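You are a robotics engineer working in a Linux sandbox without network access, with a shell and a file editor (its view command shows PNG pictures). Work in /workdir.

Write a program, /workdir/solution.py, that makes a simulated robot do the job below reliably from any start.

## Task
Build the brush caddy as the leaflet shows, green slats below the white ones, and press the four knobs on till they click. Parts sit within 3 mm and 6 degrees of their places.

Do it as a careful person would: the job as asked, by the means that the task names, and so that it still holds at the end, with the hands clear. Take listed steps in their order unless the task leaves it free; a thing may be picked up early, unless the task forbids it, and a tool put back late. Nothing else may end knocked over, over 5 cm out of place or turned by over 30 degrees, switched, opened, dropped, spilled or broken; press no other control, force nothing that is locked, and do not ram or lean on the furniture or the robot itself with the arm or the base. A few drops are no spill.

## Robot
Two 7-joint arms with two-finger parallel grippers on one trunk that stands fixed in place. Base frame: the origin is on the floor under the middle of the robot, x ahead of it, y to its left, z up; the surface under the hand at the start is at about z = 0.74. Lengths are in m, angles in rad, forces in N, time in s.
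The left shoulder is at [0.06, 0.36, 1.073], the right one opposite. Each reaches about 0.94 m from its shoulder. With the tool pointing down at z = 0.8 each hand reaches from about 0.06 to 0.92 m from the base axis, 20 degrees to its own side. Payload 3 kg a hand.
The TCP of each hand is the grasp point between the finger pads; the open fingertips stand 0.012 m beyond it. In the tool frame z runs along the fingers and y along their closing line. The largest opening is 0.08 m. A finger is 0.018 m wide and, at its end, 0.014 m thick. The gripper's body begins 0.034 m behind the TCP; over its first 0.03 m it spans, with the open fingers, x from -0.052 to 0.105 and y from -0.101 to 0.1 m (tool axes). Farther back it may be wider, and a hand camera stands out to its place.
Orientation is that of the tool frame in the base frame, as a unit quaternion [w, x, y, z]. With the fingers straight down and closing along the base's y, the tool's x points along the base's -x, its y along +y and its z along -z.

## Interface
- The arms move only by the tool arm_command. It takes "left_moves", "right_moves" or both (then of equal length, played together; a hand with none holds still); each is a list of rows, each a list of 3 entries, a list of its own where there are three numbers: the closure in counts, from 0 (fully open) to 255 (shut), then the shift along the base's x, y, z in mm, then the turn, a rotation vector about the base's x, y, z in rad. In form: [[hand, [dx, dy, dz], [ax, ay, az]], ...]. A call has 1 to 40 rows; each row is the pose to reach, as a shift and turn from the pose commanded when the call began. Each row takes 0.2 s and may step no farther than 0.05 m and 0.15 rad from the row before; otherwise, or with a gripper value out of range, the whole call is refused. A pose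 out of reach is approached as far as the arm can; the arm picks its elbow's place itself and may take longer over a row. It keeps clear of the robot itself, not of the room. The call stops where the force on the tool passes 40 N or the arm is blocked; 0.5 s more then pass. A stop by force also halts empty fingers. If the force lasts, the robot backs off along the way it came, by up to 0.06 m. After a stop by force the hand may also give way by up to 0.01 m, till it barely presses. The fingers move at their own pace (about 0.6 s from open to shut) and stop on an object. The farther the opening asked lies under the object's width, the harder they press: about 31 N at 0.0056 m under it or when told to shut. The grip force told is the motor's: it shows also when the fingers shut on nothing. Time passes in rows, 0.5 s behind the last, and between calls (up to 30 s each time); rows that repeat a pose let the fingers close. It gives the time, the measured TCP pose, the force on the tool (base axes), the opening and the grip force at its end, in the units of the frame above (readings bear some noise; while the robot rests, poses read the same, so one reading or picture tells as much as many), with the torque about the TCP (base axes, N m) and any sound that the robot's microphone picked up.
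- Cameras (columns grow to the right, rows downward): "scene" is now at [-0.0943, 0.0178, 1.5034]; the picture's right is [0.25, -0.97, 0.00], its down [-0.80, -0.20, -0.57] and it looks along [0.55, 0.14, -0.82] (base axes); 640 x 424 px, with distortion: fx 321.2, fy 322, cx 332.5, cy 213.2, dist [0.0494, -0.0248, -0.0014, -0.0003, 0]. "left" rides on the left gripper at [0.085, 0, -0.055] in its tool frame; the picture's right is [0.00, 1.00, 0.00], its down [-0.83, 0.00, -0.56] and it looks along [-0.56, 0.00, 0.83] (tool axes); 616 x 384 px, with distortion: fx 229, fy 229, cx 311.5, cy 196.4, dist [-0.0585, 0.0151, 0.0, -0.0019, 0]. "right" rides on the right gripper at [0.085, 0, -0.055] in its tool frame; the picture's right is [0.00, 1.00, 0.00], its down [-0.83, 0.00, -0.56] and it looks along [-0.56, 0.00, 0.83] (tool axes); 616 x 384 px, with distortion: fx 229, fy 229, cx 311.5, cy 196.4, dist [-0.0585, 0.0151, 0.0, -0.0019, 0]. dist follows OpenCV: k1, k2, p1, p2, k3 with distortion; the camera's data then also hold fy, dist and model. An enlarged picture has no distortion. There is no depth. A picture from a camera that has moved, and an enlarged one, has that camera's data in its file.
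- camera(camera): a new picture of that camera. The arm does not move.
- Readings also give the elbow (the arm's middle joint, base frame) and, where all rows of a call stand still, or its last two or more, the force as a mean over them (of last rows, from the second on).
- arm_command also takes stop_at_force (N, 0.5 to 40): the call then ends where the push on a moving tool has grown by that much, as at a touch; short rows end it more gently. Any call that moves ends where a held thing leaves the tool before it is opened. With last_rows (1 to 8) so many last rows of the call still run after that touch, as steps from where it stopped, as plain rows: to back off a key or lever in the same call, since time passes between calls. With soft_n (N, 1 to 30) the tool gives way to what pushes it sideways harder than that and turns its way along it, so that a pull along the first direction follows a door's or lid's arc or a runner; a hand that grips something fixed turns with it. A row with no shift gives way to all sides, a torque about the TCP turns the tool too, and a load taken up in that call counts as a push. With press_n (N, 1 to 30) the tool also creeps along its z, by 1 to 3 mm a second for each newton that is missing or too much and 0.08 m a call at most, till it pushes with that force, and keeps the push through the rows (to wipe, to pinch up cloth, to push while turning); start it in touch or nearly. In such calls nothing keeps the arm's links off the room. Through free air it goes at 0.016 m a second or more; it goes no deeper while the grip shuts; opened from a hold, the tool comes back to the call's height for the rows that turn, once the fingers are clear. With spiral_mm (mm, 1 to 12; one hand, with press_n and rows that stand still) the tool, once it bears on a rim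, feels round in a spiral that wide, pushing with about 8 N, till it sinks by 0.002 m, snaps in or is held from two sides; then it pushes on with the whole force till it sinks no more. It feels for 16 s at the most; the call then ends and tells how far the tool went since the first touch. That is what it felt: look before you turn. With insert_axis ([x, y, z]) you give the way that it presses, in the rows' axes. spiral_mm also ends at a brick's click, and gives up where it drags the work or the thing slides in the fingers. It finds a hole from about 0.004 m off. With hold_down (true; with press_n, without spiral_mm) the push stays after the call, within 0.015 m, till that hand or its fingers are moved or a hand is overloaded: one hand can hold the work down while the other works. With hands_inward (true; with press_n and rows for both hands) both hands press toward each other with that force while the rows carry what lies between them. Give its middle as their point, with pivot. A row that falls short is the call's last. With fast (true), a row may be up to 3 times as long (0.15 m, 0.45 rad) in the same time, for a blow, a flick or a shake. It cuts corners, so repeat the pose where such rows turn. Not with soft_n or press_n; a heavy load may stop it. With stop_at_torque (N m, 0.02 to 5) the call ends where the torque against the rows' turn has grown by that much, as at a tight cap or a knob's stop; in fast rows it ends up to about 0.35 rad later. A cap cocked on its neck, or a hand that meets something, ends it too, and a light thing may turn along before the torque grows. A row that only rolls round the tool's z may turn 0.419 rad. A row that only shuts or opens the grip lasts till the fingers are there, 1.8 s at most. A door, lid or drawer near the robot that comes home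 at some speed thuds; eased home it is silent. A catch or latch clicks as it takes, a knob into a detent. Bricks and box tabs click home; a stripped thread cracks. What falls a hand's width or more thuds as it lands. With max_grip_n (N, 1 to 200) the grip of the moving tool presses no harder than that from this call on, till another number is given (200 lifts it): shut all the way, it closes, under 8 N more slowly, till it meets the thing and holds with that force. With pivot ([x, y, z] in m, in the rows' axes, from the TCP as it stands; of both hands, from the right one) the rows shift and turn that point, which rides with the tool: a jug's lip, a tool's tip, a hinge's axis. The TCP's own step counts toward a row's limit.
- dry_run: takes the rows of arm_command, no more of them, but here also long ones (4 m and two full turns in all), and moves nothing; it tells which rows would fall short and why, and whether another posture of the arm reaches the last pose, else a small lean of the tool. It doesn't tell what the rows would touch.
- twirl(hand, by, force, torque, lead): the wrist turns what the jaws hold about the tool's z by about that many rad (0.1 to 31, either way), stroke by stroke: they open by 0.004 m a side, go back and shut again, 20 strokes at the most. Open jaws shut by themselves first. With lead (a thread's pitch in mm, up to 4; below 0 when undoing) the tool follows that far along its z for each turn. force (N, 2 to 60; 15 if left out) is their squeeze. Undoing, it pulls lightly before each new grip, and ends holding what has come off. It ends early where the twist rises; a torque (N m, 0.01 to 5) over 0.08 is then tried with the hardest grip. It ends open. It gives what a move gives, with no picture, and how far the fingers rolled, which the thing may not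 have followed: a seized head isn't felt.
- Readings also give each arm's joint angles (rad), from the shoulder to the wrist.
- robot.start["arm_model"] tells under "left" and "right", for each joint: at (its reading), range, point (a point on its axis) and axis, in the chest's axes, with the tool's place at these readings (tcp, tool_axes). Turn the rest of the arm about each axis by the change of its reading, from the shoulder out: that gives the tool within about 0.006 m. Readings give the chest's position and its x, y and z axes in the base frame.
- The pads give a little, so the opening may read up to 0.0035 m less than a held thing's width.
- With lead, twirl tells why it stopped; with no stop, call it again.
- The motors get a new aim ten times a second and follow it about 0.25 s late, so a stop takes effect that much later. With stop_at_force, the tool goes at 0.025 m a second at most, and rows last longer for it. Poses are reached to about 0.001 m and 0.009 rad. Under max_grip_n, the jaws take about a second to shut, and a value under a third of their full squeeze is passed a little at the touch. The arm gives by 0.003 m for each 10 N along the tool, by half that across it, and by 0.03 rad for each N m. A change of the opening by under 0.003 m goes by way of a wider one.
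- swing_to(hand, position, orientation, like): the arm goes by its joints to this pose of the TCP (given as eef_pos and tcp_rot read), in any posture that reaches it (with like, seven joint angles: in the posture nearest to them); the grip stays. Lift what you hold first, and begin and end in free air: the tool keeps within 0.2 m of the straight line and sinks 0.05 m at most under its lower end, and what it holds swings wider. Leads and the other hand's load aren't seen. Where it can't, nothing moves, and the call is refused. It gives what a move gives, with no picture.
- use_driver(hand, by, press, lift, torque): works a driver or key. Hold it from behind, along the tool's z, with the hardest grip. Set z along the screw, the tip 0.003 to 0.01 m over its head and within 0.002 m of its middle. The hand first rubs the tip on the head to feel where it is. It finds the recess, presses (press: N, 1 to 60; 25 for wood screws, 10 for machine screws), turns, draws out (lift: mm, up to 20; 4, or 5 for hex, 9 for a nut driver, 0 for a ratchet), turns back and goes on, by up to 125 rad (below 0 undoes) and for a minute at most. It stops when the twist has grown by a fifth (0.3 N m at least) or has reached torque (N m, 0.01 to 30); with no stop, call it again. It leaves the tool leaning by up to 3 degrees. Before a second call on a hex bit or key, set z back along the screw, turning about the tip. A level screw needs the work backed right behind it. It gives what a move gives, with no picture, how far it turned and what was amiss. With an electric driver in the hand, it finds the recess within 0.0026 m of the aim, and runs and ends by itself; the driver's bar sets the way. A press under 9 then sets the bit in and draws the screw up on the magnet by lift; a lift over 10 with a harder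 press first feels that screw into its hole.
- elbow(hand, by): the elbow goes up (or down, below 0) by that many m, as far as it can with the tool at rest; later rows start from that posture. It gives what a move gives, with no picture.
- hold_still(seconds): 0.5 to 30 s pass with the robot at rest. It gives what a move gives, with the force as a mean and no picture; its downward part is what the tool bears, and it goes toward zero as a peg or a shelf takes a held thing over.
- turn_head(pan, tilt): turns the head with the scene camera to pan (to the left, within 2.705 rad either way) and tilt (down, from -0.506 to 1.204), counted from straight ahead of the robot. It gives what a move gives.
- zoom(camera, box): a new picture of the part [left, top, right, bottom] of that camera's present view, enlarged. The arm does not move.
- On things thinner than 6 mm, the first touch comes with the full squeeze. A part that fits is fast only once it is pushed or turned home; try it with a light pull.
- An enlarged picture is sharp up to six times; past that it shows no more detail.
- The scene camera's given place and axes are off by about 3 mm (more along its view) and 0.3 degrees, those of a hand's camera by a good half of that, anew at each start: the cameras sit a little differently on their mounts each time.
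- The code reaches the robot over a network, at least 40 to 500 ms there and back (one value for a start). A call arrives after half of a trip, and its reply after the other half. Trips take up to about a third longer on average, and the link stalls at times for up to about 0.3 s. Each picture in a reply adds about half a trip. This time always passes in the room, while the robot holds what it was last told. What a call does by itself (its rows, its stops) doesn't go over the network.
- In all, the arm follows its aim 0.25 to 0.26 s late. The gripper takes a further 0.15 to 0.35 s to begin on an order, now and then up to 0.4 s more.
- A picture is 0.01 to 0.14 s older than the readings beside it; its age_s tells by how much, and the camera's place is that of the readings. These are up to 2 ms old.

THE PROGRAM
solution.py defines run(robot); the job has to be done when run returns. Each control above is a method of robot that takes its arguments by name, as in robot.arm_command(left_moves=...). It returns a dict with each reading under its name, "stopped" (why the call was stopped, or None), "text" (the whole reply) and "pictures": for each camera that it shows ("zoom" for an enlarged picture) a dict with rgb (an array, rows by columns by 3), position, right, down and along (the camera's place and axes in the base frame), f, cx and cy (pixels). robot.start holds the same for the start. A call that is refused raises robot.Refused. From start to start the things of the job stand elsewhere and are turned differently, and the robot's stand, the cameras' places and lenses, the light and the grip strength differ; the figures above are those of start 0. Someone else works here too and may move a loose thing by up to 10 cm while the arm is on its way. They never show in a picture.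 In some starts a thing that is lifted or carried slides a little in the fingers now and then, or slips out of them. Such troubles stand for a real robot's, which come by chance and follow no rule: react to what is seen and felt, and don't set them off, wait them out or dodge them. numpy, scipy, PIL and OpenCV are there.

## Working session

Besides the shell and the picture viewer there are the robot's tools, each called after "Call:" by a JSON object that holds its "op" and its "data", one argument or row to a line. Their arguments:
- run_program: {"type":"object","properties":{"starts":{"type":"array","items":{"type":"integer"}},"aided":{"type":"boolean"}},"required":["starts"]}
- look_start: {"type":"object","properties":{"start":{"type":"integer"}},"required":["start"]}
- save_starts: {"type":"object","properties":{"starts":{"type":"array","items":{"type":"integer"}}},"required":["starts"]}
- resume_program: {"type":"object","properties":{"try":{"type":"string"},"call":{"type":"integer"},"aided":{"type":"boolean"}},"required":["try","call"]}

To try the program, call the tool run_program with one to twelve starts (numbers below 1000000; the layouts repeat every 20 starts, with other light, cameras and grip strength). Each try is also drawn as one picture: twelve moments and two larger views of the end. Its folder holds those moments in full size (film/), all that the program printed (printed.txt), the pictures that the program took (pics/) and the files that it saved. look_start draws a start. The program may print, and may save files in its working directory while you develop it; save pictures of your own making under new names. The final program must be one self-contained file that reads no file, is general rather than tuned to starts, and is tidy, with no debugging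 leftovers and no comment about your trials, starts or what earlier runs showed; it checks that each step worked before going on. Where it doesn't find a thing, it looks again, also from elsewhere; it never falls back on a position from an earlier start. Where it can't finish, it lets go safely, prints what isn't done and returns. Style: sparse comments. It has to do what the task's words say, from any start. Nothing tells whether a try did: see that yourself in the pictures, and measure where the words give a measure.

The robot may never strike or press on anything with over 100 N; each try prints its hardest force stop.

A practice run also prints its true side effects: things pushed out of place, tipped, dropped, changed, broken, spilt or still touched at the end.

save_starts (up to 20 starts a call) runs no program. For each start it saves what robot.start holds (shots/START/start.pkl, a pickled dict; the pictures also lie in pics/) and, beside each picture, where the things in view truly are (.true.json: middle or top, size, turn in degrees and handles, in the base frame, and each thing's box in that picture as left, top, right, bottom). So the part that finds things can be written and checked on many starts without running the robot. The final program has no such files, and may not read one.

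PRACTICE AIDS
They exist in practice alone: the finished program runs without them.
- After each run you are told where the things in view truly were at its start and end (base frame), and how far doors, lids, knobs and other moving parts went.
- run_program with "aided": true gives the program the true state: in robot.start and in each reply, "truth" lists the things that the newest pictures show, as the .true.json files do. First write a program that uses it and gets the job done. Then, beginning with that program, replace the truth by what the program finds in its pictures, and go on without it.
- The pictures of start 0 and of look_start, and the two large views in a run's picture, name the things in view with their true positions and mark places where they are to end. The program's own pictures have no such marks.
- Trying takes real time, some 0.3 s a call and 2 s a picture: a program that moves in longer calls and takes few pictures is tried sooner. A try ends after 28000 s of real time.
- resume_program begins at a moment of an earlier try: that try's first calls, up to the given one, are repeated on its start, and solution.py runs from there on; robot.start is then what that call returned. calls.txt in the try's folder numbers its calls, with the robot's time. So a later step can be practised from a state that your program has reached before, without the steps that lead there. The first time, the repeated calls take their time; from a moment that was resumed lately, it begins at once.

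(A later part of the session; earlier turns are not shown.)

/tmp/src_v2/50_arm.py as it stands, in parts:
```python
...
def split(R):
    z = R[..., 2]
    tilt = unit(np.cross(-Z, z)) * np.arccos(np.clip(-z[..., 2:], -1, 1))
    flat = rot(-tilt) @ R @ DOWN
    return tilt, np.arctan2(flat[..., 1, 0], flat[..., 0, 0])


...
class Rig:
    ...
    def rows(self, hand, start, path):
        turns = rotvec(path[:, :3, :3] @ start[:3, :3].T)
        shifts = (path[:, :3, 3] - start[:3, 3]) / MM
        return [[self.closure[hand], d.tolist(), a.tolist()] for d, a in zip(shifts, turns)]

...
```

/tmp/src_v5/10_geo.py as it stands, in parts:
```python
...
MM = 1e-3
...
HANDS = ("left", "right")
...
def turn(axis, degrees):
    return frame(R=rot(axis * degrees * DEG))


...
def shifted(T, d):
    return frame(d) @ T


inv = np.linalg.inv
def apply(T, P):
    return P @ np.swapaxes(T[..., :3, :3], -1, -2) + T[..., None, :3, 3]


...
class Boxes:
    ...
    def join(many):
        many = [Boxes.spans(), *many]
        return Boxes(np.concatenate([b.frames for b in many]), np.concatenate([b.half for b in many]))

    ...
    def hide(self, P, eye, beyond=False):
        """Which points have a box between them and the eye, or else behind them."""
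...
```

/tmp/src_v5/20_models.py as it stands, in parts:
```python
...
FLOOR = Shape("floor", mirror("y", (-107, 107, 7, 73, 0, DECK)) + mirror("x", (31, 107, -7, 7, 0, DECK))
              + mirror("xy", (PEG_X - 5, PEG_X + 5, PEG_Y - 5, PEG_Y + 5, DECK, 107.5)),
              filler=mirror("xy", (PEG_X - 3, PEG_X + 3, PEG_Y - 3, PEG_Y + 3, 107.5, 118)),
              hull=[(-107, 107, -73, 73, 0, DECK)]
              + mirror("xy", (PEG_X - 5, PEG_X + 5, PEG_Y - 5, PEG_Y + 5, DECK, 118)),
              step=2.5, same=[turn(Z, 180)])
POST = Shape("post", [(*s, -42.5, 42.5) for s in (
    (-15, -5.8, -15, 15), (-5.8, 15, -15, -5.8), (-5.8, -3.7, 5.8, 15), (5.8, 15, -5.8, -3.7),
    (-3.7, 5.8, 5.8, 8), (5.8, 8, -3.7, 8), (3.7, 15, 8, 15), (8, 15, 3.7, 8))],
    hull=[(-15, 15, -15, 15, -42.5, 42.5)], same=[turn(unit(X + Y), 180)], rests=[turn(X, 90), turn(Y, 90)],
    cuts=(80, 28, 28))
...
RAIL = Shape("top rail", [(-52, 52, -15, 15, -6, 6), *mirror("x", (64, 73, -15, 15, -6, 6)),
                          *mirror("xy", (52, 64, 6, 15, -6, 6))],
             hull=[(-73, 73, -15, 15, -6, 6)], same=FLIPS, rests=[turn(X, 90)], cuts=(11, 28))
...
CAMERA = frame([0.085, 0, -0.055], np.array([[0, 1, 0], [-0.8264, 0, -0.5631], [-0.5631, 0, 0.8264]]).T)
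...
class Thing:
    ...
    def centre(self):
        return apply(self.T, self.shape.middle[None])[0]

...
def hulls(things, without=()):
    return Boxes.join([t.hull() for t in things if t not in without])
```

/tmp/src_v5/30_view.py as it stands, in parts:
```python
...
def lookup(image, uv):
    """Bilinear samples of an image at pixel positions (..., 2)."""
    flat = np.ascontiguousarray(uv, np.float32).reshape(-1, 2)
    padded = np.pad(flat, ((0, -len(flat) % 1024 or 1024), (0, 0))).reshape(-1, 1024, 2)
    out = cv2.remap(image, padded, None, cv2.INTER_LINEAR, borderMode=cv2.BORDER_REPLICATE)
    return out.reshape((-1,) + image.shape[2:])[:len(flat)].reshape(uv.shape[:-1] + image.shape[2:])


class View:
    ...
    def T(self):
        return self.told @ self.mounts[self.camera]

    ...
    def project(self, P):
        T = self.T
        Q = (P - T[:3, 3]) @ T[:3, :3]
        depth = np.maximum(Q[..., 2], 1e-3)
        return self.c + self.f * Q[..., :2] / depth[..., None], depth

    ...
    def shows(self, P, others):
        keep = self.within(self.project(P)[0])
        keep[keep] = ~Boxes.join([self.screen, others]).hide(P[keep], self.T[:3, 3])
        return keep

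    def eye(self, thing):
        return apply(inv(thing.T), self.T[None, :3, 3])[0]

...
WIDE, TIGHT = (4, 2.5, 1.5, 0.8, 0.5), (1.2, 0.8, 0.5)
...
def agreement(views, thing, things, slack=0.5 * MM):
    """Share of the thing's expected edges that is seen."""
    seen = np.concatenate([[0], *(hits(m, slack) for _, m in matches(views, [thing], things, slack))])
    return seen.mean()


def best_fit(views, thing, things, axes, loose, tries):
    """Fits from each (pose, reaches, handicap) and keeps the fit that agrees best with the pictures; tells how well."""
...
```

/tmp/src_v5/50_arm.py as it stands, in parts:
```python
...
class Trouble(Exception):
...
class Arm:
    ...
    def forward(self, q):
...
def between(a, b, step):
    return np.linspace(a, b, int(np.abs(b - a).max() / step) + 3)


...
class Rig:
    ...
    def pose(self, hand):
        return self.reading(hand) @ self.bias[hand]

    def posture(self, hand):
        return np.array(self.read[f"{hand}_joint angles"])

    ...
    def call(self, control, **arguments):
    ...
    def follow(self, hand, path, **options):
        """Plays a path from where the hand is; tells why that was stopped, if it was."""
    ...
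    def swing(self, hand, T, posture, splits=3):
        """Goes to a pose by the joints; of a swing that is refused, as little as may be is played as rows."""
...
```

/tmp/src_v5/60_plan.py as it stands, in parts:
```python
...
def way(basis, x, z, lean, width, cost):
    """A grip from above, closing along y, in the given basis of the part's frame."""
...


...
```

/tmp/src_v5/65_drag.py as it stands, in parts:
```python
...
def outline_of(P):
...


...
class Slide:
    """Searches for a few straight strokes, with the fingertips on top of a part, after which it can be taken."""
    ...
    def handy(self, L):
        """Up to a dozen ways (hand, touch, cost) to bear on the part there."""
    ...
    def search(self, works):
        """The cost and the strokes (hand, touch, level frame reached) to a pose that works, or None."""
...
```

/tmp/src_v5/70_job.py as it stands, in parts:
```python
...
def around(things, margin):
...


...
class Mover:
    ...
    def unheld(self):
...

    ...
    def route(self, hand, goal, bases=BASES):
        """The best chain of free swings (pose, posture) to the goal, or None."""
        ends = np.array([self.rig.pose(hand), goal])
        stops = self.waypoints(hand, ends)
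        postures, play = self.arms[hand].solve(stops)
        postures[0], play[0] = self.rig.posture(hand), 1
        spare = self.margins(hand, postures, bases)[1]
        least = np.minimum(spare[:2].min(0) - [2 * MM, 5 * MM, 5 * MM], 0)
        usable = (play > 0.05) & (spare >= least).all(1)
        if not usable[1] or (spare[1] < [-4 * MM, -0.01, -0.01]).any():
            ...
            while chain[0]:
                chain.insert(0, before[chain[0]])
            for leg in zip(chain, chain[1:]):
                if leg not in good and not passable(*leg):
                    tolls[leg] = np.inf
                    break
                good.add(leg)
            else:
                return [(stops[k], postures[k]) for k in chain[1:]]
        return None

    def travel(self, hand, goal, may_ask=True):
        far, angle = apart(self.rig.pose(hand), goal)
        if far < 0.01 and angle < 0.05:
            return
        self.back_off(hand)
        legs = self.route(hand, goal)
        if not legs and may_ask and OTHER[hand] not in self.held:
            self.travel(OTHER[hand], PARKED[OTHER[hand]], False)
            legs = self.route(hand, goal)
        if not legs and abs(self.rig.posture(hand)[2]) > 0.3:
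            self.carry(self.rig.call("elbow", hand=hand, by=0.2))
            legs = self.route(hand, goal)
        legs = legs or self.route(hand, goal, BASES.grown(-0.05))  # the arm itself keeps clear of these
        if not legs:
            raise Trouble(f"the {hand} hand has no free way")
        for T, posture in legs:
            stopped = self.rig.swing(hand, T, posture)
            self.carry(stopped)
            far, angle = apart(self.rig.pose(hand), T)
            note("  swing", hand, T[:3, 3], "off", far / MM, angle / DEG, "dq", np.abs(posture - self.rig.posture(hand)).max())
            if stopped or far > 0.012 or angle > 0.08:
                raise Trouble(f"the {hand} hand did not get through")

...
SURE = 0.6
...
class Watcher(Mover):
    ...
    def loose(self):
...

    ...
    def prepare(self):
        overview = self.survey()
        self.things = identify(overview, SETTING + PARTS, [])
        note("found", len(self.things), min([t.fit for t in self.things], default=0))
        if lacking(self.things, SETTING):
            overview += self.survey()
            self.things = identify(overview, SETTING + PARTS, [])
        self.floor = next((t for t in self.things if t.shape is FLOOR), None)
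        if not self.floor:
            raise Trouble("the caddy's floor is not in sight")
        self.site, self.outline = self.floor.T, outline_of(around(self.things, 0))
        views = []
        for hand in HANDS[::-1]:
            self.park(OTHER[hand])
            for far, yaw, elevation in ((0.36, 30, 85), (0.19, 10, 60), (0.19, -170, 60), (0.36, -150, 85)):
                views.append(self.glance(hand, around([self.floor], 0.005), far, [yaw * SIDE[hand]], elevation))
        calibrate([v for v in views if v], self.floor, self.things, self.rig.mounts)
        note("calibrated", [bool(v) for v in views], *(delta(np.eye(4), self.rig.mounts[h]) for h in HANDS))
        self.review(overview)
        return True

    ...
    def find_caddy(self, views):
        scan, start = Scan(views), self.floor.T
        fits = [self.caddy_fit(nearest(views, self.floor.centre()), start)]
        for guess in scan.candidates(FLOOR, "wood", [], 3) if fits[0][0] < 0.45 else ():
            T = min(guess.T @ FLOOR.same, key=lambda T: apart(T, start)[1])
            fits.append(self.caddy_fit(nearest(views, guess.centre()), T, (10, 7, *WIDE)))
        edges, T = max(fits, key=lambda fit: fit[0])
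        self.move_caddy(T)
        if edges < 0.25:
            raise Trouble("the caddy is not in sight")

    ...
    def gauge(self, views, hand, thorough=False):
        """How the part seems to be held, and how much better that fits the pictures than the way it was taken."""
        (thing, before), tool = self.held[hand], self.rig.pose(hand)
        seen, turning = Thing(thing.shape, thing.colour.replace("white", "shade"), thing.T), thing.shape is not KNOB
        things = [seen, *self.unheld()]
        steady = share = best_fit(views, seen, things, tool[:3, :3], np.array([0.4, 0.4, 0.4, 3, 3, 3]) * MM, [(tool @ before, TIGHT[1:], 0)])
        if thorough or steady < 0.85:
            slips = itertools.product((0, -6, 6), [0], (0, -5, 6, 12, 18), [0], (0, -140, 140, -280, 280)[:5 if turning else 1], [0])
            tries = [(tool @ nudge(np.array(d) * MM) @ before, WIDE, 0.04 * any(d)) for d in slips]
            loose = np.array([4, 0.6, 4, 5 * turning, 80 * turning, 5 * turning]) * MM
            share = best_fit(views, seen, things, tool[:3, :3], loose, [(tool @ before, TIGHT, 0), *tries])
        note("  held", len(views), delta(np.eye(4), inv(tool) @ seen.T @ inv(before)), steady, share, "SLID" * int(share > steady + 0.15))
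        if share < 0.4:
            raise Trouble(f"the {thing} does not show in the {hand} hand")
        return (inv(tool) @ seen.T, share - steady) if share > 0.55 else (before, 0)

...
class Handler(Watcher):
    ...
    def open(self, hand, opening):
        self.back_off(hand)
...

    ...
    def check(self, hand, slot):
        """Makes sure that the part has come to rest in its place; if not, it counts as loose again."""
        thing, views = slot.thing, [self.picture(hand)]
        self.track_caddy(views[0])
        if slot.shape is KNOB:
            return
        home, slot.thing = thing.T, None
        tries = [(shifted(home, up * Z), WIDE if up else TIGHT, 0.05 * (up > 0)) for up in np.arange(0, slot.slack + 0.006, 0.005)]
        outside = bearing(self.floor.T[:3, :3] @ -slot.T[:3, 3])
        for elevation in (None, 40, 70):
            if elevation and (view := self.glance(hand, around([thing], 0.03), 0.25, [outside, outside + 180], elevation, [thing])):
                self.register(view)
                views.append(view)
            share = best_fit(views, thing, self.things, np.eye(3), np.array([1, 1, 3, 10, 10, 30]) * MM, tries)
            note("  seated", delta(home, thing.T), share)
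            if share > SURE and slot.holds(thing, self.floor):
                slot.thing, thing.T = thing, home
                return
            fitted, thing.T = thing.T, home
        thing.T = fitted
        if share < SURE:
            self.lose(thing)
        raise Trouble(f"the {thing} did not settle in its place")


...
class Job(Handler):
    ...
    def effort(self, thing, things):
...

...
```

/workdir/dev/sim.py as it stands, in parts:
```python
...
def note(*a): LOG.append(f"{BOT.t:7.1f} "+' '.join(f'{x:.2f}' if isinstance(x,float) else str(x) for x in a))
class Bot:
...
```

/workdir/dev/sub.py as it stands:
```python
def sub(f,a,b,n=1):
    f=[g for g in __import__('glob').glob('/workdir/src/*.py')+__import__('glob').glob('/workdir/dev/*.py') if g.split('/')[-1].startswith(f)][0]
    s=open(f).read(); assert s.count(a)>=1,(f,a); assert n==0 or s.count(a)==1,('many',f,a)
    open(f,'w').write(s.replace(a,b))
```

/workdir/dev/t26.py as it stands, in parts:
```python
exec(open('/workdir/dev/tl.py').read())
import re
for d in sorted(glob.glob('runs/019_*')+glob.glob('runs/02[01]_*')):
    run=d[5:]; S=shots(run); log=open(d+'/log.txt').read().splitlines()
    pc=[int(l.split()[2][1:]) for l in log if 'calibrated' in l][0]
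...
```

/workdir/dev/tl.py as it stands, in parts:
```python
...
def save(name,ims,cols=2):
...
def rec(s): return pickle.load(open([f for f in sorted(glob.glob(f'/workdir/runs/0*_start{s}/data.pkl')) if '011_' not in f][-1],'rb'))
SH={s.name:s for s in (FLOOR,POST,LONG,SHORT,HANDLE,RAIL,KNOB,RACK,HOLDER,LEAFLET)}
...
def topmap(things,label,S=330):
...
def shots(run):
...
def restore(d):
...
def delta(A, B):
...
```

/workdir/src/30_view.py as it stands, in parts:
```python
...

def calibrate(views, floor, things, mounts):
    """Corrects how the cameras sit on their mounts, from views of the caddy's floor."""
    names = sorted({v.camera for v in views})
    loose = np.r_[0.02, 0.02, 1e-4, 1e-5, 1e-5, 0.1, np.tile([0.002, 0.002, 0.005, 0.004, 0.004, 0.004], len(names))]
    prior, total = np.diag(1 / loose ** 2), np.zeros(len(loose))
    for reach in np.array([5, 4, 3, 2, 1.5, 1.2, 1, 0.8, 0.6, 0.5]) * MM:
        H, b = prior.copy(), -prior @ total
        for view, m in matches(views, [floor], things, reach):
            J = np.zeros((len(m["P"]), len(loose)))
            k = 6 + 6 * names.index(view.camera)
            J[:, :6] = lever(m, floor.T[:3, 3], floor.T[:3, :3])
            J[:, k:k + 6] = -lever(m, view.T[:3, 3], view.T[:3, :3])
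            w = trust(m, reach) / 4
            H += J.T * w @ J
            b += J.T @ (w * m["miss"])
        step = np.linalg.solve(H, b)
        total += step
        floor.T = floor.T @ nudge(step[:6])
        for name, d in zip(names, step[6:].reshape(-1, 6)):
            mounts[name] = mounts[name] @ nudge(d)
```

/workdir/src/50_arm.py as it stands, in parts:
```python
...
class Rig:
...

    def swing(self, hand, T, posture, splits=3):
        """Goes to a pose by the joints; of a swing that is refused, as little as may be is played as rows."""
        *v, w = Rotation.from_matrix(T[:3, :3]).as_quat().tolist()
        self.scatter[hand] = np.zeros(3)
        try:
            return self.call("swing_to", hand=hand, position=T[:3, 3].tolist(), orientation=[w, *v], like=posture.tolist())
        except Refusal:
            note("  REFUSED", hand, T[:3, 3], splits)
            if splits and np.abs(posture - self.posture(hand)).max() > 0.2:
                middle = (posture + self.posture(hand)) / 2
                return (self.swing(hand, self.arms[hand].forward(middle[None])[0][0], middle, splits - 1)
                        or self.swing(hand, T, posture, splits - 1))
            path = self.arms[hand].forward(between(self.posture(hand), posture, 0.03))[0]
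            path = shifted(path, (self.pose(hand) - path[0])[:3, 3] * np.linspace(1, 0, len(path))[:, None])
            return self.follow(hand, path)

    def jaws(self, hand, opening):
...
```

```bash
cd /workdir; export OMP_NUM_THREADS=1; cat > dev/t27.py <<'E'
exec(open('/workdir/dev/tl.py').read())
def notches(view,post,things):
    up=np.sign(post.T[2,2])*42.5
    gr=[(x,y,up) for x in (10,11.5,13) for y in (-1.8,0,1.8)]
    fl=[(x,y,up) for x in (10,11.5,13) for y in (-6.5,6.5)]
    out=[]
    for yaw in range(0,360,90):
        P,Q=(apply(post.T@turn(Z,yaw),np.array(p)*MM) for p in (gr,fl))
        a,b=(lookup(view.image,view.project(p)[0]) for p in (P,Q))
        vis=view.shows(P+0.3*MM*Z,hulls(things,[post])).mean()
        b=np.median(b,0)
        out.append(np.mean(np.linalg.norm(a-b,axis=1))/np.linalg.norm(b) if vis>.9 else np.nan)
    return np.array(out)
ims=[]
for d in sorted(glob.glob('runs/019_*')+glob.glob('runs/02[01]_*')):
    run=d[5:]; S=shots(run); log=open(d+'/log.txt').read().splitlines()
    res={'spot':[],'seat':[]}
    pics=[('spot',int(l.split()[2][1:])) for l in log if ' spot post' in l]+[('seat',int(l.split()[2][1:])) for l in log if ' seated ' in l][:4]
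    for kind,n in pics:
        if n+1 not in S: continue
        s=dict(S[n]) if kind=='spot' else dict(S[n],things=S[n+1]['things'])
        v,things=restore(s)
        posts=[t for t in things if t.shape is POST and abs(t.T[2,2])>.9]
        if not posts: continue
        tool=(v.told@inv(CAMERA))
        th=min(posts,key=lambda t:np.linalg.norm(np.cross(t.T[:3,3]+.03*Z-tool[:3,3],Z)))
        home=th.T; r=[];Ts=[]
        for yaw in (0,90,180,270):
            r.append(best_fit([v],th,things,np.eye(3),np.array([5,5,1,0,0,200])*MM,[(home@turn(Z,yaw),TIGHT,0),(home@turn(Z,yaw),WIDE,0)])); Ts.append(th.T)
        k=int(np.argmax(r)) if kind=='spot' else 0
        th.T=Ts[k]; N=notches(v,th,things); r=np.roll(r,-k)
        sc=np.array([np.nansum(np.roll(N,-j)[:2])-np.nansum(np.roll(N,-j)[2:]) for j in range(4)])
        res[kind].append(f"{r[0]-max(r[1:]):+.2f}|{sc[0]-max(sc[1:]):+.2f}"+('n' if np.isnan(N).any() else ''))
        if sc[0]-max(sc[1:])<0.1 and len(ims)<24:
            u=v.project(apply(th.T,np.array([[0,0,.0425*np.sign(th.T[2,2])]]))[0])[0]; sz=int(0.07*v.f/v.project(th.T[:3,3])[1])
            im=cv2.resize(cv2.getRectSubPix(np.clip(v.image,0,255).astype(np.uint8),(sz,sz),tuple(map(float,u))),(200,200)); cv2.putText(im,f'{run[-3:]}:{n}{kind}',(2,12),0,.45,(255,255,0)); cv2.putText(im,str(N.round(2)),(2,194),0,.45,(255,255,0)); ims.append(im)
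    print(run[-3:],' '.join(res['spot']),' SEAT ',' '.join(res['seat']))
save('show',ims,6)
E
python3 dev/t27.py
```

```text
100 +0.06|+0.46 +0.06|+0.45 +0.05|+0.52 +0.09|+0.55 +0.08|+0.61 +0.09|+0.46 +0.04|+0.50 +0.06|+0.33 +0.06|+0.55 +0.08|+0.20 +0.08|+0.36 +0.06|-0.50  SEAT  +0.04|+1.07n +0.07|-0.17n +0.06|+0.41n +0.08|-0.17n
101 +0.10|+0.48 +0.09|+0.52 +0.08|+0.44 +0.08|+0.88 +0.10|+0.85 +0.07|+0.32 +0.08|+0.31 +0.09|+0.31 +0.08|+0.29 +0.08|+0.36 +0.06|+0.24  SEAT  +0.04|-0.31n +0.01|+1.16n +0.03|-0.17n
102 +0.09|+0.77 +0.06|+0.64 +0.06|+1.04 +0.08|+0.12 +0.08|+1.19 +0.09|+0.36 +0.10|+0.34 +0.06|+0.29 +0.09|+0.26 +0.08|+0.29 +0.07|+0.13  SEAT  +0.08|-0.18n +0.12|-0.17n +0.03|+0.26n -0.01|+0.90n
103 +0.10|+0.48 +0.09|+0.47 +0.08|+0.42 +0.10|+0.57 +0.08|+0.45 +0.06|+0.63 +0.08|+0.83 +0.08|+0.47 +0.11|+0.86 +0.11|+0.50  SEAT  +0.08|-0.28n +0.15|-0.10n +0.05|+0.90n +0.06|-0.08n
104 +0.07|+0.52 +0.07|+0.36 +0.08|+0.35 +0.10|+1.04 +0.10|+1.07 +0.07|+1.08 +0.09|+0.74 +0.08|+0.43 +0.06|+1.03 +0.10|+0.90 +0.09|+0.41  SEAT  +0.03|-0.12n +0.11|-0.11n +0.02|+0.67n +0.05|-0.12n
106 +0.06|+0.86 +0.07|+0.89 +0.06|+0.63 +0.08|+0.34 +0.08|+0.40 +0.07|+0.10 +0.08|+0.49 +0.09|+0.48 +0.04|+0.12 +0.08|+0.73 +0.05|+0.53 +0.07|+1.05  SEAT  +0.01|+0.97n +0.04|+1.03n +0.03|-0.15n +0.07|-0.17n
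105 +0.09|+0.39 +0.11|+0.39 +0.09|+0.92 +0.08|+0.43 +0.07|+0.42 +0.09|+0.82 +0.09|+0.59 +0.10|+0.57 +0.09|+0.19 +0.08|+0.40 +0.07|+0.26 +0.08|+0.50 +0.10|+0.46 +0.07|+0.62  SEAT  +0.05|-0.29n +0.06|-0.39n +0.00|+0.68n
107 +0.10|+0.91 +0.10|+0.91 +0.09|+0.99 +0.08|+0.64 +0.09|+0.44 +0.09|+0.61 +0.09|+0.71 +0.10|+0.66 +0.08|+0.69 +0.11|+0.51 +0.09|+0.45  SEAT  +0.01|-0.20n +0.09|-0.11n +0.12|-0.16n +0.10|-0.17n
108 +0.09|+0.74 +0.08|+0.73 +0.07|+0.56 +0.08|+0.64 +0.10|+0.29 +0.08|+0.28 +0.08|+0.60 +0.05|+0.68 +0.07|+0.88 +0.08|+0.76 +0.10|+0.38 +0.10|+0.33 +0.00|+0.00n +0.00|+0.00n +0.00|+0.00n  SEAT  +0.04|-0.24n +0.13|-0.12n +0.02|+0.99n -0.02|+0.63n
109 +0.10|+0.67 +0.08|+0.47 +0.09|+0.87 +0.07|+0.59 +0.06|+0.22 +0.08|+0.68 +0.08|+0.49 +0.04|+0.36 +0.06|+1.09 +0.08|+1.05 +0.05|+0.80 +0.00|+0.00n +0.00|+0.00n +0.00|+0.00n  SEAT  +0.14|-0.10n -0.01|+0.48n +0.03|+0.87n +0.01|+1.42n
110 +0.10|+0.71 +0.09|+0.80 +0.06|+1.05 +0.07|+1.10 +0.04|+1.10 +0.10|+0.88 +0.05|+0.40 +0.06|+1.14 +0.08|+0.88 +0.07|+0.39  SEAT  +0.03|-0.24n +0.03|+0.76n +0.10|-0.12n +0.11|-0.16n
111 +0.09|+0.65 +0.08|+0.53 +0.08|+0.15 +0.05|+0.87 +0.05|+0.75 +0.08|+0.70 +0.08|+0.71 +0.08|+0.50 +0.05|+0.86 +0.08|+1.02 +0.08|+0.92 +0.12|+0.83 +0.08|+0.76  SEAT  +0.03|-0.08n +0.03|+1.07n -0.00|+0.75n +0.07|-0.26n
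112 +0.08|+0.70 +0.10|+1.21 +0.08|+0.06 +0.07|+1.01 +0.06|+0.89 +0.08|+0.69 +0.07|+0.31 +0.06|+0.78 +0.10|+0.83 +0.08|+1.24 +0.13|+0.37 +0.07|+0.47  SEAT  +0.06|-0.25n -0.00|+0.52n +0.03|+1.21n +0.11|-0.21n
113 +0.10|+0.87 +0.07|+0.59 +0.06|+0.87 +0.08|+0.77 +0.07|+0.79 +0.05|+0.39 +0.07|+1.19 +0.02|+0.91 +0.09|+0.73 +0.10|+0.40 +0.05|+0.51 +0.06|+0.83 +0.06|+1.01  SEAT  +0.01|+0.97n +0.03|+1.37n -0.01|-0.12n +0.03|+0.74n
114 +0.08|+0.74 +0.08|+0.88 +0.04|+0.26 +0.08|+0.60 +0.08|+1.13 +0.07|+0.56 +0.04|+0.00 +0.09|+0.55 +0.09|-0.06n +0.07|+0.04 +0.04|+1.44 +0.01|-0.63  SEAT  +0.02|-0.14n +0.03|+0.14n +0.10|-0.16n +0.09|-0.17n
115 +0.08|+0.80 +0.08|+0.66 +0.06|+1.02 +0.10|+0.95 +0.09|+0.72 +0.08|+0.66 +0.07|+0.71 +0.06|+1.05 +0.06|+0.53  SEAT  +0.07|-0.12n +0.06|-0.23n +0.17|-0.17n +0.03|+1.23n
116 +0.06|+0.94 +0.11|+0.47 +0.10|+0.65 +0.05|+0.93 +0.05|+0.50 +0.06|+0.64 +0.09|+0.59 +0.09|+0.76 +0.10|+1.07 +0.07|+0.76 +0.10|+0.97 +0.12|+0.81  SEAT  +0.09|-0.17n +0.01|+0.96n +0.06|-0.35n +0.22|-0.06n
117 +0.07|+1.27 +0.08|+1.25 +0.07|+1.01 +0.09|+1.07 +0.08|+1.05 +0.07|+0.43 +0.06|+0.77 +0.08|+0.68 +0.07|+0.20 +0.12|+0.65 +0.12|+0.54  SEAT  +0.01|+0.85n +0.16|-0.10n +0.06|+1.08n +0.08|-0.12n
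118 +0.05|+0.88 +0.07|+0.99 +0.06|+0.76 +0.05|+0.62 +0.04|+0.17 +0.09|+0.60 +0.08|+0.59 +0.07|+0.56 +0.11|+0.54 +0.00|-0.10  SEAT  +0.05|+1.15n +0.02|+0.81n +0.05|-0.12n +0.01|+0.67n
119 +0.08|+0.64 +0.07|+0.43 +0.05|+0.57 +0.08|+0.71 +0.06|+0.79 +0.08|+0.44 +0.08|+0.75 +0.03|+0.49 +0.08|+0.64 +0.10|+0.91  SEAT  +0.15|-0.14n +0.03|+0.71n +0.01|+0.78n +0.06|-0.18n
120 +0.08|+0.61 +0.07|+0.50 +0.04|+0.30 +0.10|+0.75 +0.07|+0.74 +0.05|+0.46 +0.07|+0.53 +0.06|+0.60 +0.05|+0.23 +0.06|+0.28 +0.07|+0.51 +0.13|+0.36 +0.07|+0.50 +0.10|+0.59  SEAT  +0.02|+0.78n +0.02|+0.56n +0.06|-0.12n +0.04|-0.08n
121 +0.06|+0.65 +0.05|+0.52 +0.03|+0.52 +0.07|+1.10 +0.10|+0.40 +0.10|+0.44 +0.10|+0.21 +0.08|+0.25 +0.10|+0.40 +0.09|+0.39 +0.07|+0.14 +0.09|+0.53 +0.10|+0.55 +0.04|+0.10  SEAT  -0.04|-1.39n +0.06|-0.22n +0.01|+0.11n +0.08|-0.28n
```

View /workdir/pics/show.png

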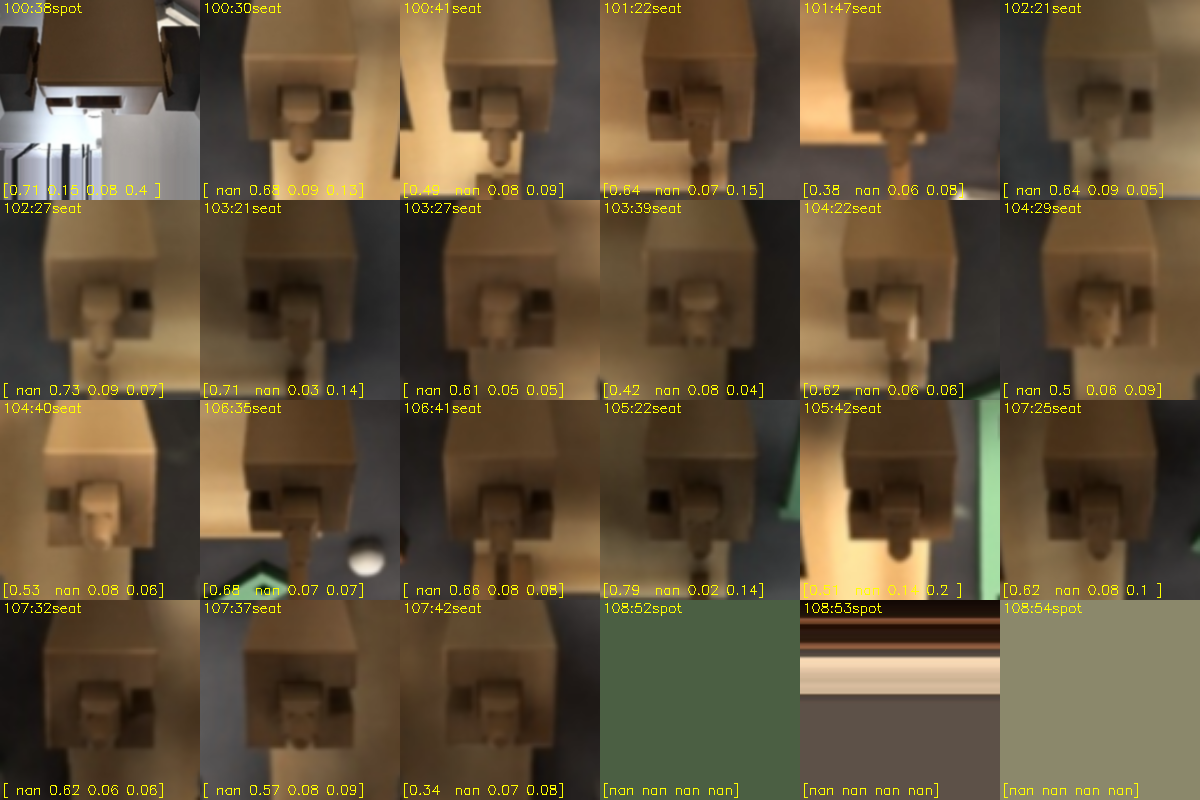

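```bash
cd /workdir; cat dev/sim.py; sed -n 60,120p dev/tl.py; cat dev/t25.py
```

```text
# kinematic dry run of the executive: python3 dev/sim.py S..  (S = 40..59); no pictures, no contacts
import sys,glob,pickle,time,traceback
exec(open('/workdir/dev/tl.py').read()); exec(compile(open('/workdir/src/70_job.py').read(),'70_job','exec'))
LOG=[]
def note(*a): LOG.append(f"{BOT.t:7.1f} "+' '.join(f'{x:.2f}' if isinstance(x,float) else str(x) for x in a))
class Bot:
    class Refused(Exception): pass
    def __init__(s,start):
        s.start=start; s.t=0; s.r=dict(start); s.want={}; s.arms=None
    def put(s,h,T,q=None):
        if q is None: q=s.arms[h].solve(T[None])[0][0]
        x,y,z,w=Rotation.from_matrix(T[:3,:3]).as_quat(); s.r.update({h+'_eef_pos':T[:3,3].copy(),h+'_tcp_rot':[w,x,y,z],h+'_joint angles':q})
    def reply(s,dt,stopped=None,**k): s.t+=dt+0.3; return dict(s.r,stopped=stopped,clock=s.t,heard=k.get('heard',''))
    def hold_still(s,seconds): return s.reply(seconds+0.5)
    def swing_to(s,hand,position,orientation,like):
        dq=np.abs(np.array(like)-s.r[hand+'_joint angles']).max()
        s.put(hand,frame(position,Rotation.from_quat(orientation[1:]+orientation[:1]).as_matrix()),np.array(like)); return s.reply(0.6+1.6*dq)
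    def arm_command(s,**k):
        h=next(x for x in HANDS if x+'_moves' in k); rows=k[h+'_moves']; c,d,a=rows[-1]; T=qpose(s.r,h); stopped=None; heard=''
        assert len(rows)<=40
        d=np.array(d)*MM; caller=[f.name for f in traceback.extract_stack()]
        if k.get('stop_at_force')==3 and 'insert' not in caller: d[2]+=3.5*MM; stopped='touch'
        if 'insert' in caller:
            if k.get('stop_at_force') in (8,22): d*=0; heard='snap'
        s.put(h,frame(T[:3,3]+d,rot(np.array(a))@T[:3,:3]))
        if s.arms[h].solve(qpose(s.r,h)[None])[1][0]<0: note('OUT OF REACH',caller[-5:])
        s.r[h+'_grip_width']=s.want[h] if c==255 else 0.08*(1-c/255)
        return s.reply(0.2*len(rows)+0.5,stopped,heard=heard)
class V: pass
Rig.picture=lambda self,hand,points=None:(self.settle(),setattr(BOT,'t',BOT.t+0.5),V())[2]
def best_fit(views,thing,things,axes,loose,tries): thing.T=tries[0][0]; return 0.9
def settle_on(views,thing,things,*a):
    if rng.random()<0.5 and not rack_of(thing,things) and thing.shape is not HANDLE: thing.T=shifted(thing.T,np.r_[rng.normal(0,0.3*MM,2),0])
    return 0.9
refine=calibrate=orient=lambda *a:None
support=lambda *a:(0.9,0.9)
class Scan:
    def __init__(s,v): pass
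nearest=lambda v,P:[]
Watcher.register=lambda s,v:None
_close=Handler.close_on
def close_on(self,hand,thing,grip,width): BOT.want[hand]=width-0.5*MM; _close(self,hand,thing,grip,width)
Handler.close_on=close_on
_route=Mover.route
def route(self,hand,goal,*more):
    t=time.time(); r=_route(self,hand,goal,*more); ROUTES.append((time.time()-t,len(r) if r else 0))
    if not r:
        note('  noroute',hand,goal[:3,3],[f.name for f in traceback.extract_stack()][-4:-1]); global FAIL
        FAIL=(self.rig.read.copy(),[(t.shape.name,t.colour,t.T) for t in self.things],{h:(self.things.index(t),G) for h,(t,G) in self.held.items()},hand,goal)
        pickle.dump(FAIL,open(f'/tmp/fail{S}.pkl','wb'))
    return r
Mover.route=route
if __name__=='__main__':
  for arg in sys.argv[1:]:
    S=int(arg)%20+40; rng=np.random.default_rng(int(arg)); LOG.clear(); ROUTES=[]; BOT=Bot(rec(S)['start']); t0=time.time()
    def identify(views,wanted,known):
        if known: return []
        th=load(S)
        if int(arg)>=60:
            for t in th:
                if t.shape is not RACK and not rack_of(t,th) and t.shape not in (HANDLE,HOLDER): t.T=shifted(t.T,np.r_[rng.normal(0,1*MM,2),0])
        return th
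    job=Job(BOT); BOT.arms=job.arms
    try: job.build(); end='DONE'
    except Trouble as e: end='GAVE UP '+str(e)
    except Exception: end=traceback.format_exc()
    open(f'/tmp/sim{arg}.txt','w').write('\n'.join(LOG)); R=np.array(ROUTES); n=lambda w:sum(w in l for l in LOG)
    print(arg,end,f"t={BOT.t:.0f} cpu={time.time()-t0:.0f} routes {len(R)} max {R[:,0].max():.1f}s legs {R[:,1].mean():.1f} none {n('noroute')} trouble {n('TROUBLE')} meet {n('meeting')} drag {n('DRAG')} down {n('SET DOWN')} oor {n('OUT OF')}",flush=True)
def rec(s): return pickle.load(open([f for f in sorted(glob.glob(f'/workdir/runs/0*_start{s}/data.pkl')) if '011_' not in f][-1],'rb'))
SH={s.name:s for s in (FLOOR,POST,LONG,SHORT,HANDLE,RAIL,KNOB,RACK,HOLDER,LEAFLET)}
def load(s): return [Thing(SH[n],c,T) for n,c,T in pickle.load(open(f'/workdir/pics/things{s}.pkl','rb'))]
def armsof(s):
    class R: start=rec(s)['start']
    return Rig(R).arms
def topmap(things,label,S=330):
    im=np.full((int(.85*S),int(1.3*S),3),60,np.uint8)
    px=lambda P:np.column_stack([(0.65-P[:,1])*S,(1.0-P[:,0])*S]).astype(np.int32)
    col=dict(green=(60,200,90),white=(240,240,240),wood=(200,140,70),card=(120,120,200))
    for t in sorted(things,key=lambda t:t.shape not in (LEAFLET,RACK,HOLDER,FLOOR)):
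        for b in t.hull().corners():
            c=col[t.colour]
            if t.shape in(RACK,HOLDER): c=(110,60,40)
            cv2.fillConvexPoly(im,cv2.convexHull(px(b)),c)
    cv2.putText(im,label,(4,16),0,.55,(255,255,0),1); im[:,-1]=0; im[-1]=0
    return im
def shots(run):
    out={}
    with open(glob.glob(f'/workdir/runs/{run}*/shots.pkl')[0],'rb') as f:
        while 1:
            try: d=pickle.load(f); out[d['n']]=d
            except EOFError: return out
def restore(d):
    h=d['hand']; o=OTHER[h]; rd=d['read']; p=dict(d['pic']); p['rgb']=cv2.imdecode(p['rgb'],1)
    v=View(p,h,d['mounts'],None); tool=v.told@inv(CAMERA)
    v.screen=Boxes.join([Boxes.join([WRIST,fingers(rd[h+'_grip_width']).grown(1.5*MM)]).at(tool),gripper(rd[o+'_grip_width']).at(qpose(rd,o)@d['bias'][o])])
    things=[Thing(SH[n],c,T) for n,c,T in d['things']]; v.tool=tool
    for hh,(i,G) in d['held'].items(): things[i].T=(tool if hh==h else qpose(rd,hh)@d['bias'][hh])@G
    return v,things
def delta(A, B):
    D = inv(A) @ B
    return f"d{(D[:3, 3] / MM).round(1)} r{(rotvec(D[:3, :3]) / DEG).round(1)}"
def draw(view,things,which=None,scale=1):
    im=cv2.resize(np.clip(view.image,0,255).astype(np.uint8),None,fx=scale,fy=scale,interpolation=cv2.INTER_CUBIC)
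    for t in (things if which is None else which):
        P,D,out,ol=view.edges(t,Boxes.join([x.shape.body.at(x.T) if x.shape is not LEAFLET else x.hull() for x in things if x is not t]))
        for (u,v),o in zip(view.project(P)[0],ol):
            cv2.circle(im,(int(((u+.5)*scale-.5)*16),int(((v+.5)*scale-.5)*16)),14,(255,0,0) if o else (0,200,255),-1,cv2.LINE_AA,4)
    return im
def replies(run):
    out=[]
    for blk in open(glob.glob(f'/workdir/runs/{run}*/replies.txt')[0]).read().split('\n#'):
        L=blk.split('\n'); d={'head':L[0]}
        for l in L[1:]:
            if ': ' in l:
                k,v=l.split(': ',1)
                try: d[k]=eval(v)
                except Exception: d[k]=v
        out.append(d)
    return out
# why a route of the dry run failed
import sys; S=int(sys.argv[1]); sys.argv=sys.argv[:1]
exec(open('/workdir/dev/sim.py').read().split("if __name__")[0])
np.set_printoptions(precision=3)
BOT=Bot(rec(S)['start']); job=Job(BOT); BOT.arms=job.arms
rd,th,held,hand,goal=pickle.load(open(f'/tmp/fail{S}.pkl','rb')); job.rig.read=rd; job.things=[Thing(SH[n],c,T) for n,c,T in th]; job.floor=next(t for t in job.things if t.shape is FLOOR)
job.outline=outline_of(around(job.things,0))
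ends=np.array([job.rig.pose(hand),goal]); print(hand,ends[:,:3,3],ends[:,:3,2],job.rig.posture(hand))
stops=job.waypoints(hand,ends); q,play=job.arms[hand].solve(stops); sp=job.margins(hand,q)[1]
for k in [0,1,*range(9,len(stops))]: print(k,stops[k][:3,3],play[k].round(2),sp[k],q[k].round(2))
```

```bash
cd /workdir; export OMP_NUM_THREADS=1; cat > /tmp/e1.py <<'E'
exec(open('/workdir/dev/sub.py').read())
sub('50', '''    def swing(self, hand, T, posture, splits=3):
        """Goes to a pose by the joints; of a swing that is refused, as little as may be is played as rows."""
        *v, w = Rotation.from_matrix(T[:3, :3]).as_quat().tolist()
        self.scatter[hand] = np.zeros(3)
        try:
            return self.call("swing_to", hand=hand, position=T[:3, 3].tolist(), orientation=[w, *v], like=posture.tolist())
        except Refusal:
            note("  REFUSED", hand, T[:3, 3], splits)
            if splits and np.abs(posture - self.posture(hand)).max() > 0.2:
                middle = (posture + self.posture(hand)) / 2
                return (self.swing(hand, self.arms[hand].forward(middle[None])[0][0], middle, splits - 1)
                        or self.swing(hand, T, posture, splits - 1))
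            path = self.arms[hand].forward(between(self.posture(hand), posture, 0.03))[0]
            path = shifted(path, (self.pose(hand) - path[0])[:3, 3] * np.linspace(1, 0, len(path))[:, None])
            return self.follow(hand, path)
''', '''    def swing(self, hand, T, start, end, splits=3):
        """Goes to a pose by the joints' way between two postures; where the arm will not, rows keep the tool on that way."""
        *v, w = Rotation.from_matrix(T[:3, :3]).as_quat().tolist()
        self.scatter[hand] = np.zeros(3)
        if np.abs(start - self.posture(hand)).max() < 0.25:
            with contextlib.suppress(Refusal):
                return self.call("swing_to", hand=hand, position=T[:3, 3].tolist(), orientation=[w, *v], like=end.tolist())
            note("  REFUSED", hand, T[:3, 3], splits, end)
            if splits and np.abs(end - start).max() > 0.2:
                middle = (start + end) / 2
                return (self.swing(hand, self.arms[hand].forward(middle[None])[0][0], start, middle, splits - 1)
                        or self.swing(hand, T, middle, end, splits - 1))
        path = self.arms[hand].forward(between(start, end, 0.03))[0]
        share = np.linspace(0, 1, len(path))[:, None]
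        return self.follow(hand, shifted(path, (self.pose(hand) - path[0])[:3, 3] * (1 - share) + (T - path[-1])[:3, 3] * share))
''')
sub('70', '''"""The best chain of free swings (pose, posture) to the goal, or None."""''', '''"""The best chain of free swings (pose, posture before, posture after) to the goal, or None."""''')
sub('70', '''return [(stops[k], postures[k]) for k in chain[1:]]''', '''return [(stops[j], postures[i], postures[j]) for i, j in zip(chain, chain[1:])]''')
sub('70', '''        for T, posture in legs:
            stopped = self.rig.swing(hand, T, posture)
''', '''        for T, start, end in legs:
            stopped = self.rig.swing(hand, T, start, end)
''')
sub('70', '''np.abs(posture - self.rig.posture(hand)).max())
            if stopped or far''', '''np.abs(end - self.rig.posture(hand)).max())
            if stopped or far''')
sub('70', '''        calibrate([v for v in views if v], self.floor, self.things, self.rig.mounts)
        note("calibrated", [bool(v) for v in views], *(delta(np.eye(4), self.rig.mounts[h]) for h in HANDS))
''', '''        views = [view for view in views if view]
        calibrate(views, self.floor, self.things, self.rig.mounts)
        note("calibrated", [round(agreement([v], self.floor, self.things), 2) for v in views], *(delta(np.eye(4), self.rig.mounts[h]) for h in HANDS))
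        if min(agreement([view], self.floor, self.things) for view in views) < 0.35:
            self.rig.mounts.update(dict.fromkeys(HANDS, np.eye(4)))
            self.floor = None
            raise Trouble("the caddy's floor does not stay in its place")
''')
sub('70', '''        if share < 0.4:
            raise Trouble(f"the {thing} does not show''', '''        if share < 0.4 and not all(hulls(self.unheld()).hide(thing.centre()[None], view.T[:3, 3]) for view in views):
            raise Trouble(f"the {thing} does not show''')
sub('70', '''        if edges < 0.25:
            raise Trouble("the caddy is not in sight")''', '''        if edges < 0.2:
            raise Trouble("the caddy is not in sight")''')
sub('30', '''def calibrate(views''', '''def grooves_turn(view, post, things):
    """By how many degrees the notches in an upright post's top are turned from its model's."""
    top, notched = np.sign(post.T[2, 2]) * 42.5, []
    for yaw in range(0, 360, 90):
        notch, rim = (apply(post.T @ turn(Z, yaw), np.array(list(itertools.product((10, 11.5, 13), across, [top]))) * MM)
                      for across in ((-1.8, 0, 1.8), (-6.5, 6.5)))
        wood = np.median(lookup(view.image, view.project(rim)[0]), 0)
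        unlike = np.linalg.norm(lookup(view.image, view.project(notch)[0]) - wood, axis=1).mean() / np.linalg.norm(wood)
        notched.append(min(unlike - 0.25, 0.3) * view.shows(notch + 0.3 * MM * Z, hulls(things, [post])).all())
    return 90 * np.argmax(notched + np.roll(notched, -1) + [0.1, 0, 0, 0])


def calibrate(views''')
sub('70', '''            note("  seated", delta(home, thing.T), share)
''', '''            if slot.shape is POST and share > SURE:
                thing.T = thing.T @ turn(Z, grooves_turn(views[0], thing, self.things))
            note("  seated", delta(home, thing.T), share)
''')
E
python3 /tmp/e1.py; cat > dev/t28.py <<'E'
# a job restored from a recorded picture's state: python3 -i dev/t28.py RUN_startK N
import sys; RUN,N=sys.argv[1],int(sys.argv[2]); sys.argv=sys.argv[:1]; S=int(RUN.split('start')[1])%20+40
exec(open('/workdir/dev/sim.py').read().split("if __name__")[0])
np.set_printoptions(precision=3); rng=np.random.default_rng(0); ROUTES=[]
BOT=Bot(rec(S)['start']); job=Job(BOT); BOT.arms=job.arms; ALL=shots(RUN); d=ALL[N]
job.rig.read.update(d['read']); BOT.r.update(d['read']); job.things=[Thing(SH[n],c,T) for n,c,T in d['things']]; job.floor=next(t for t in job.things if t.shape is FLOOR)
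job.site=job.floor.T; job.outline=outline_of(around([Thing(SH[n],c,T) for n,c,T in ALL[12]['things']],0))
for s,i in zip([s for st in job.steps for s in st],d['slots']): s.thing=job.things[i] if i is not None else None
job.held={h:(job.things[i],G) for h,(i,G) in d['held'].items()}
E
cat > /tmp/a.py <<'E'
exec(open('/workdir/dev/t28.py').read())
r=[t for t in job.loose() if t.shape is RAIL][0]; print(r.centre())
sl=Slide(job.arms,job.doubt,r,job.things,job.outline)
print([(h,k,round(c,1)) for h,k,c in sl.handy(sl.start)])
for b in (9,1e5):
    t=time.time(); f=sl.search(lambda T: job.effort(Thing(RAIL,'green',T),[x for x in job.things if x is not r])<b); print(b,f and (f[0],[(h,L[:2,3]) for h,_,L in f[1]]),time.time()-t)
save('show',[topmap(job.things,'120',700)],1)
E
python3 /tmp/a.py 021_start120 153;python3 /tmp/a.py 021_start120 161
cat > /tmp/b.py <<'E'
exec(open('/workdir/dev/tl.py').read())
for d in sorted(glob.glob('runs/019_*')+glob.glob('runs/02[01]_*')):
    run=d[5:]; S=shots(run); log=open(d+'/log.txt').read().splitlines(); o=[]
    for n in [int(l.split()[2][1:]) for l in log if ' seated ' in l][:4]:
        if n+1 not in S: continue
        v,things=restore(dict(S[n],things=S[n+1]['things']))
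        th=min([t for t in things if t.shape is POST],key=lambda t:np.linalg.norm((t.T-v.tool)[:2,3])); home=th.T; r=[]
        for yaw in (0,90,180,270):
            best_fit([v],th,things,np.eye(3),np.array([1,1,3,10,10,30])*MM,[(home@turn(Z,yaw),TIGHT,0)]); r.append(int(grooves_turn(v,th,things)+yaw)%360)
        o.append('ok' if not any(r) else str(r))
    print(run[-3:],*o,end='; ')
E
python3 /tmp/b.py
```

```text
[0.275 0.378 0.746]
[('right', np.int64(3), np.float64(11.9)), ('right', np.int64(13), np.float64(11.9)), ('right', np.int64(1), np.float64(12.0)), ('right', np.int64(11), np.float64(12.0)), ('left', np.int64(193), np.float64(12.2)), ('right', np.int64(73), np.float64(13.1)), ('right', np.int64(83), np.float64(13.1)), ('right', np.int64(112), np.float64(15.5))]
9 None 9.767190217971802
100000.0 None 9.90664529800415
[0.275 0.378 0.746]
[('left', np.int64(15), np.float64(6.3)), ('left', np.int64(17), np.float64(7.1)), ('right', np.int64(3), np.float64(10.7)), ('right', np.int64(13), np.float64(10.7)), ('right', np.int64(1), np.float64(11.9)), ('right', np.int64(11), np.float64(11.9)), ('left', np.int64(193), np.float64(12.1)), ('right', np.int64(73), np.float64(13.1)), ('right', np.int64(112), np.float64(15.2))]
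9 (np.float64(24.018081440122003), [('left', array([0.295, 0.374])), ('left', array([0.295, 0.374])), ('left', array([0.296, 0.414]))]) 9.779195070266724
100000.0 (np.float64(8.374970685542484), [('left', array([0.295, 0.374]))]) 0.6814286708831787
100 ok ok [0, 90, 90, 90] ok; 101 [0, 0, 0, 270] ok ok; 102 ok ok [270, 270, 270, 270] ok; 103 ok ok ok ok; 104 ok ok [0, 90, 0, 0] ok; 106 ok ok ok ok; 105 ok [0, 0, 0, 270] ok; 107 ok ok ok ok; 108 ok ok ok ok; 109 ok ok ok ok; 110 ok ok ok ok; 111 ok ok ok ok; 112 ok [0, 90, 0, 0] ok ok; 113 ok ok ok ok; 114 [0, 0, 0, 270] [0, 0, 0, 270] ok ok; 115 ok ok ok ok; 116 ok ok [0, 0, 0, 270] ok; 117 ok ok ok ok; 118 ok ok ok [0, 0, 0, 270]; 119 ok ok ok ok; 120 ok ok ok ok; 121 [270, 270, 270, 270] ok [270, 270, 270, 270] ok; 
```

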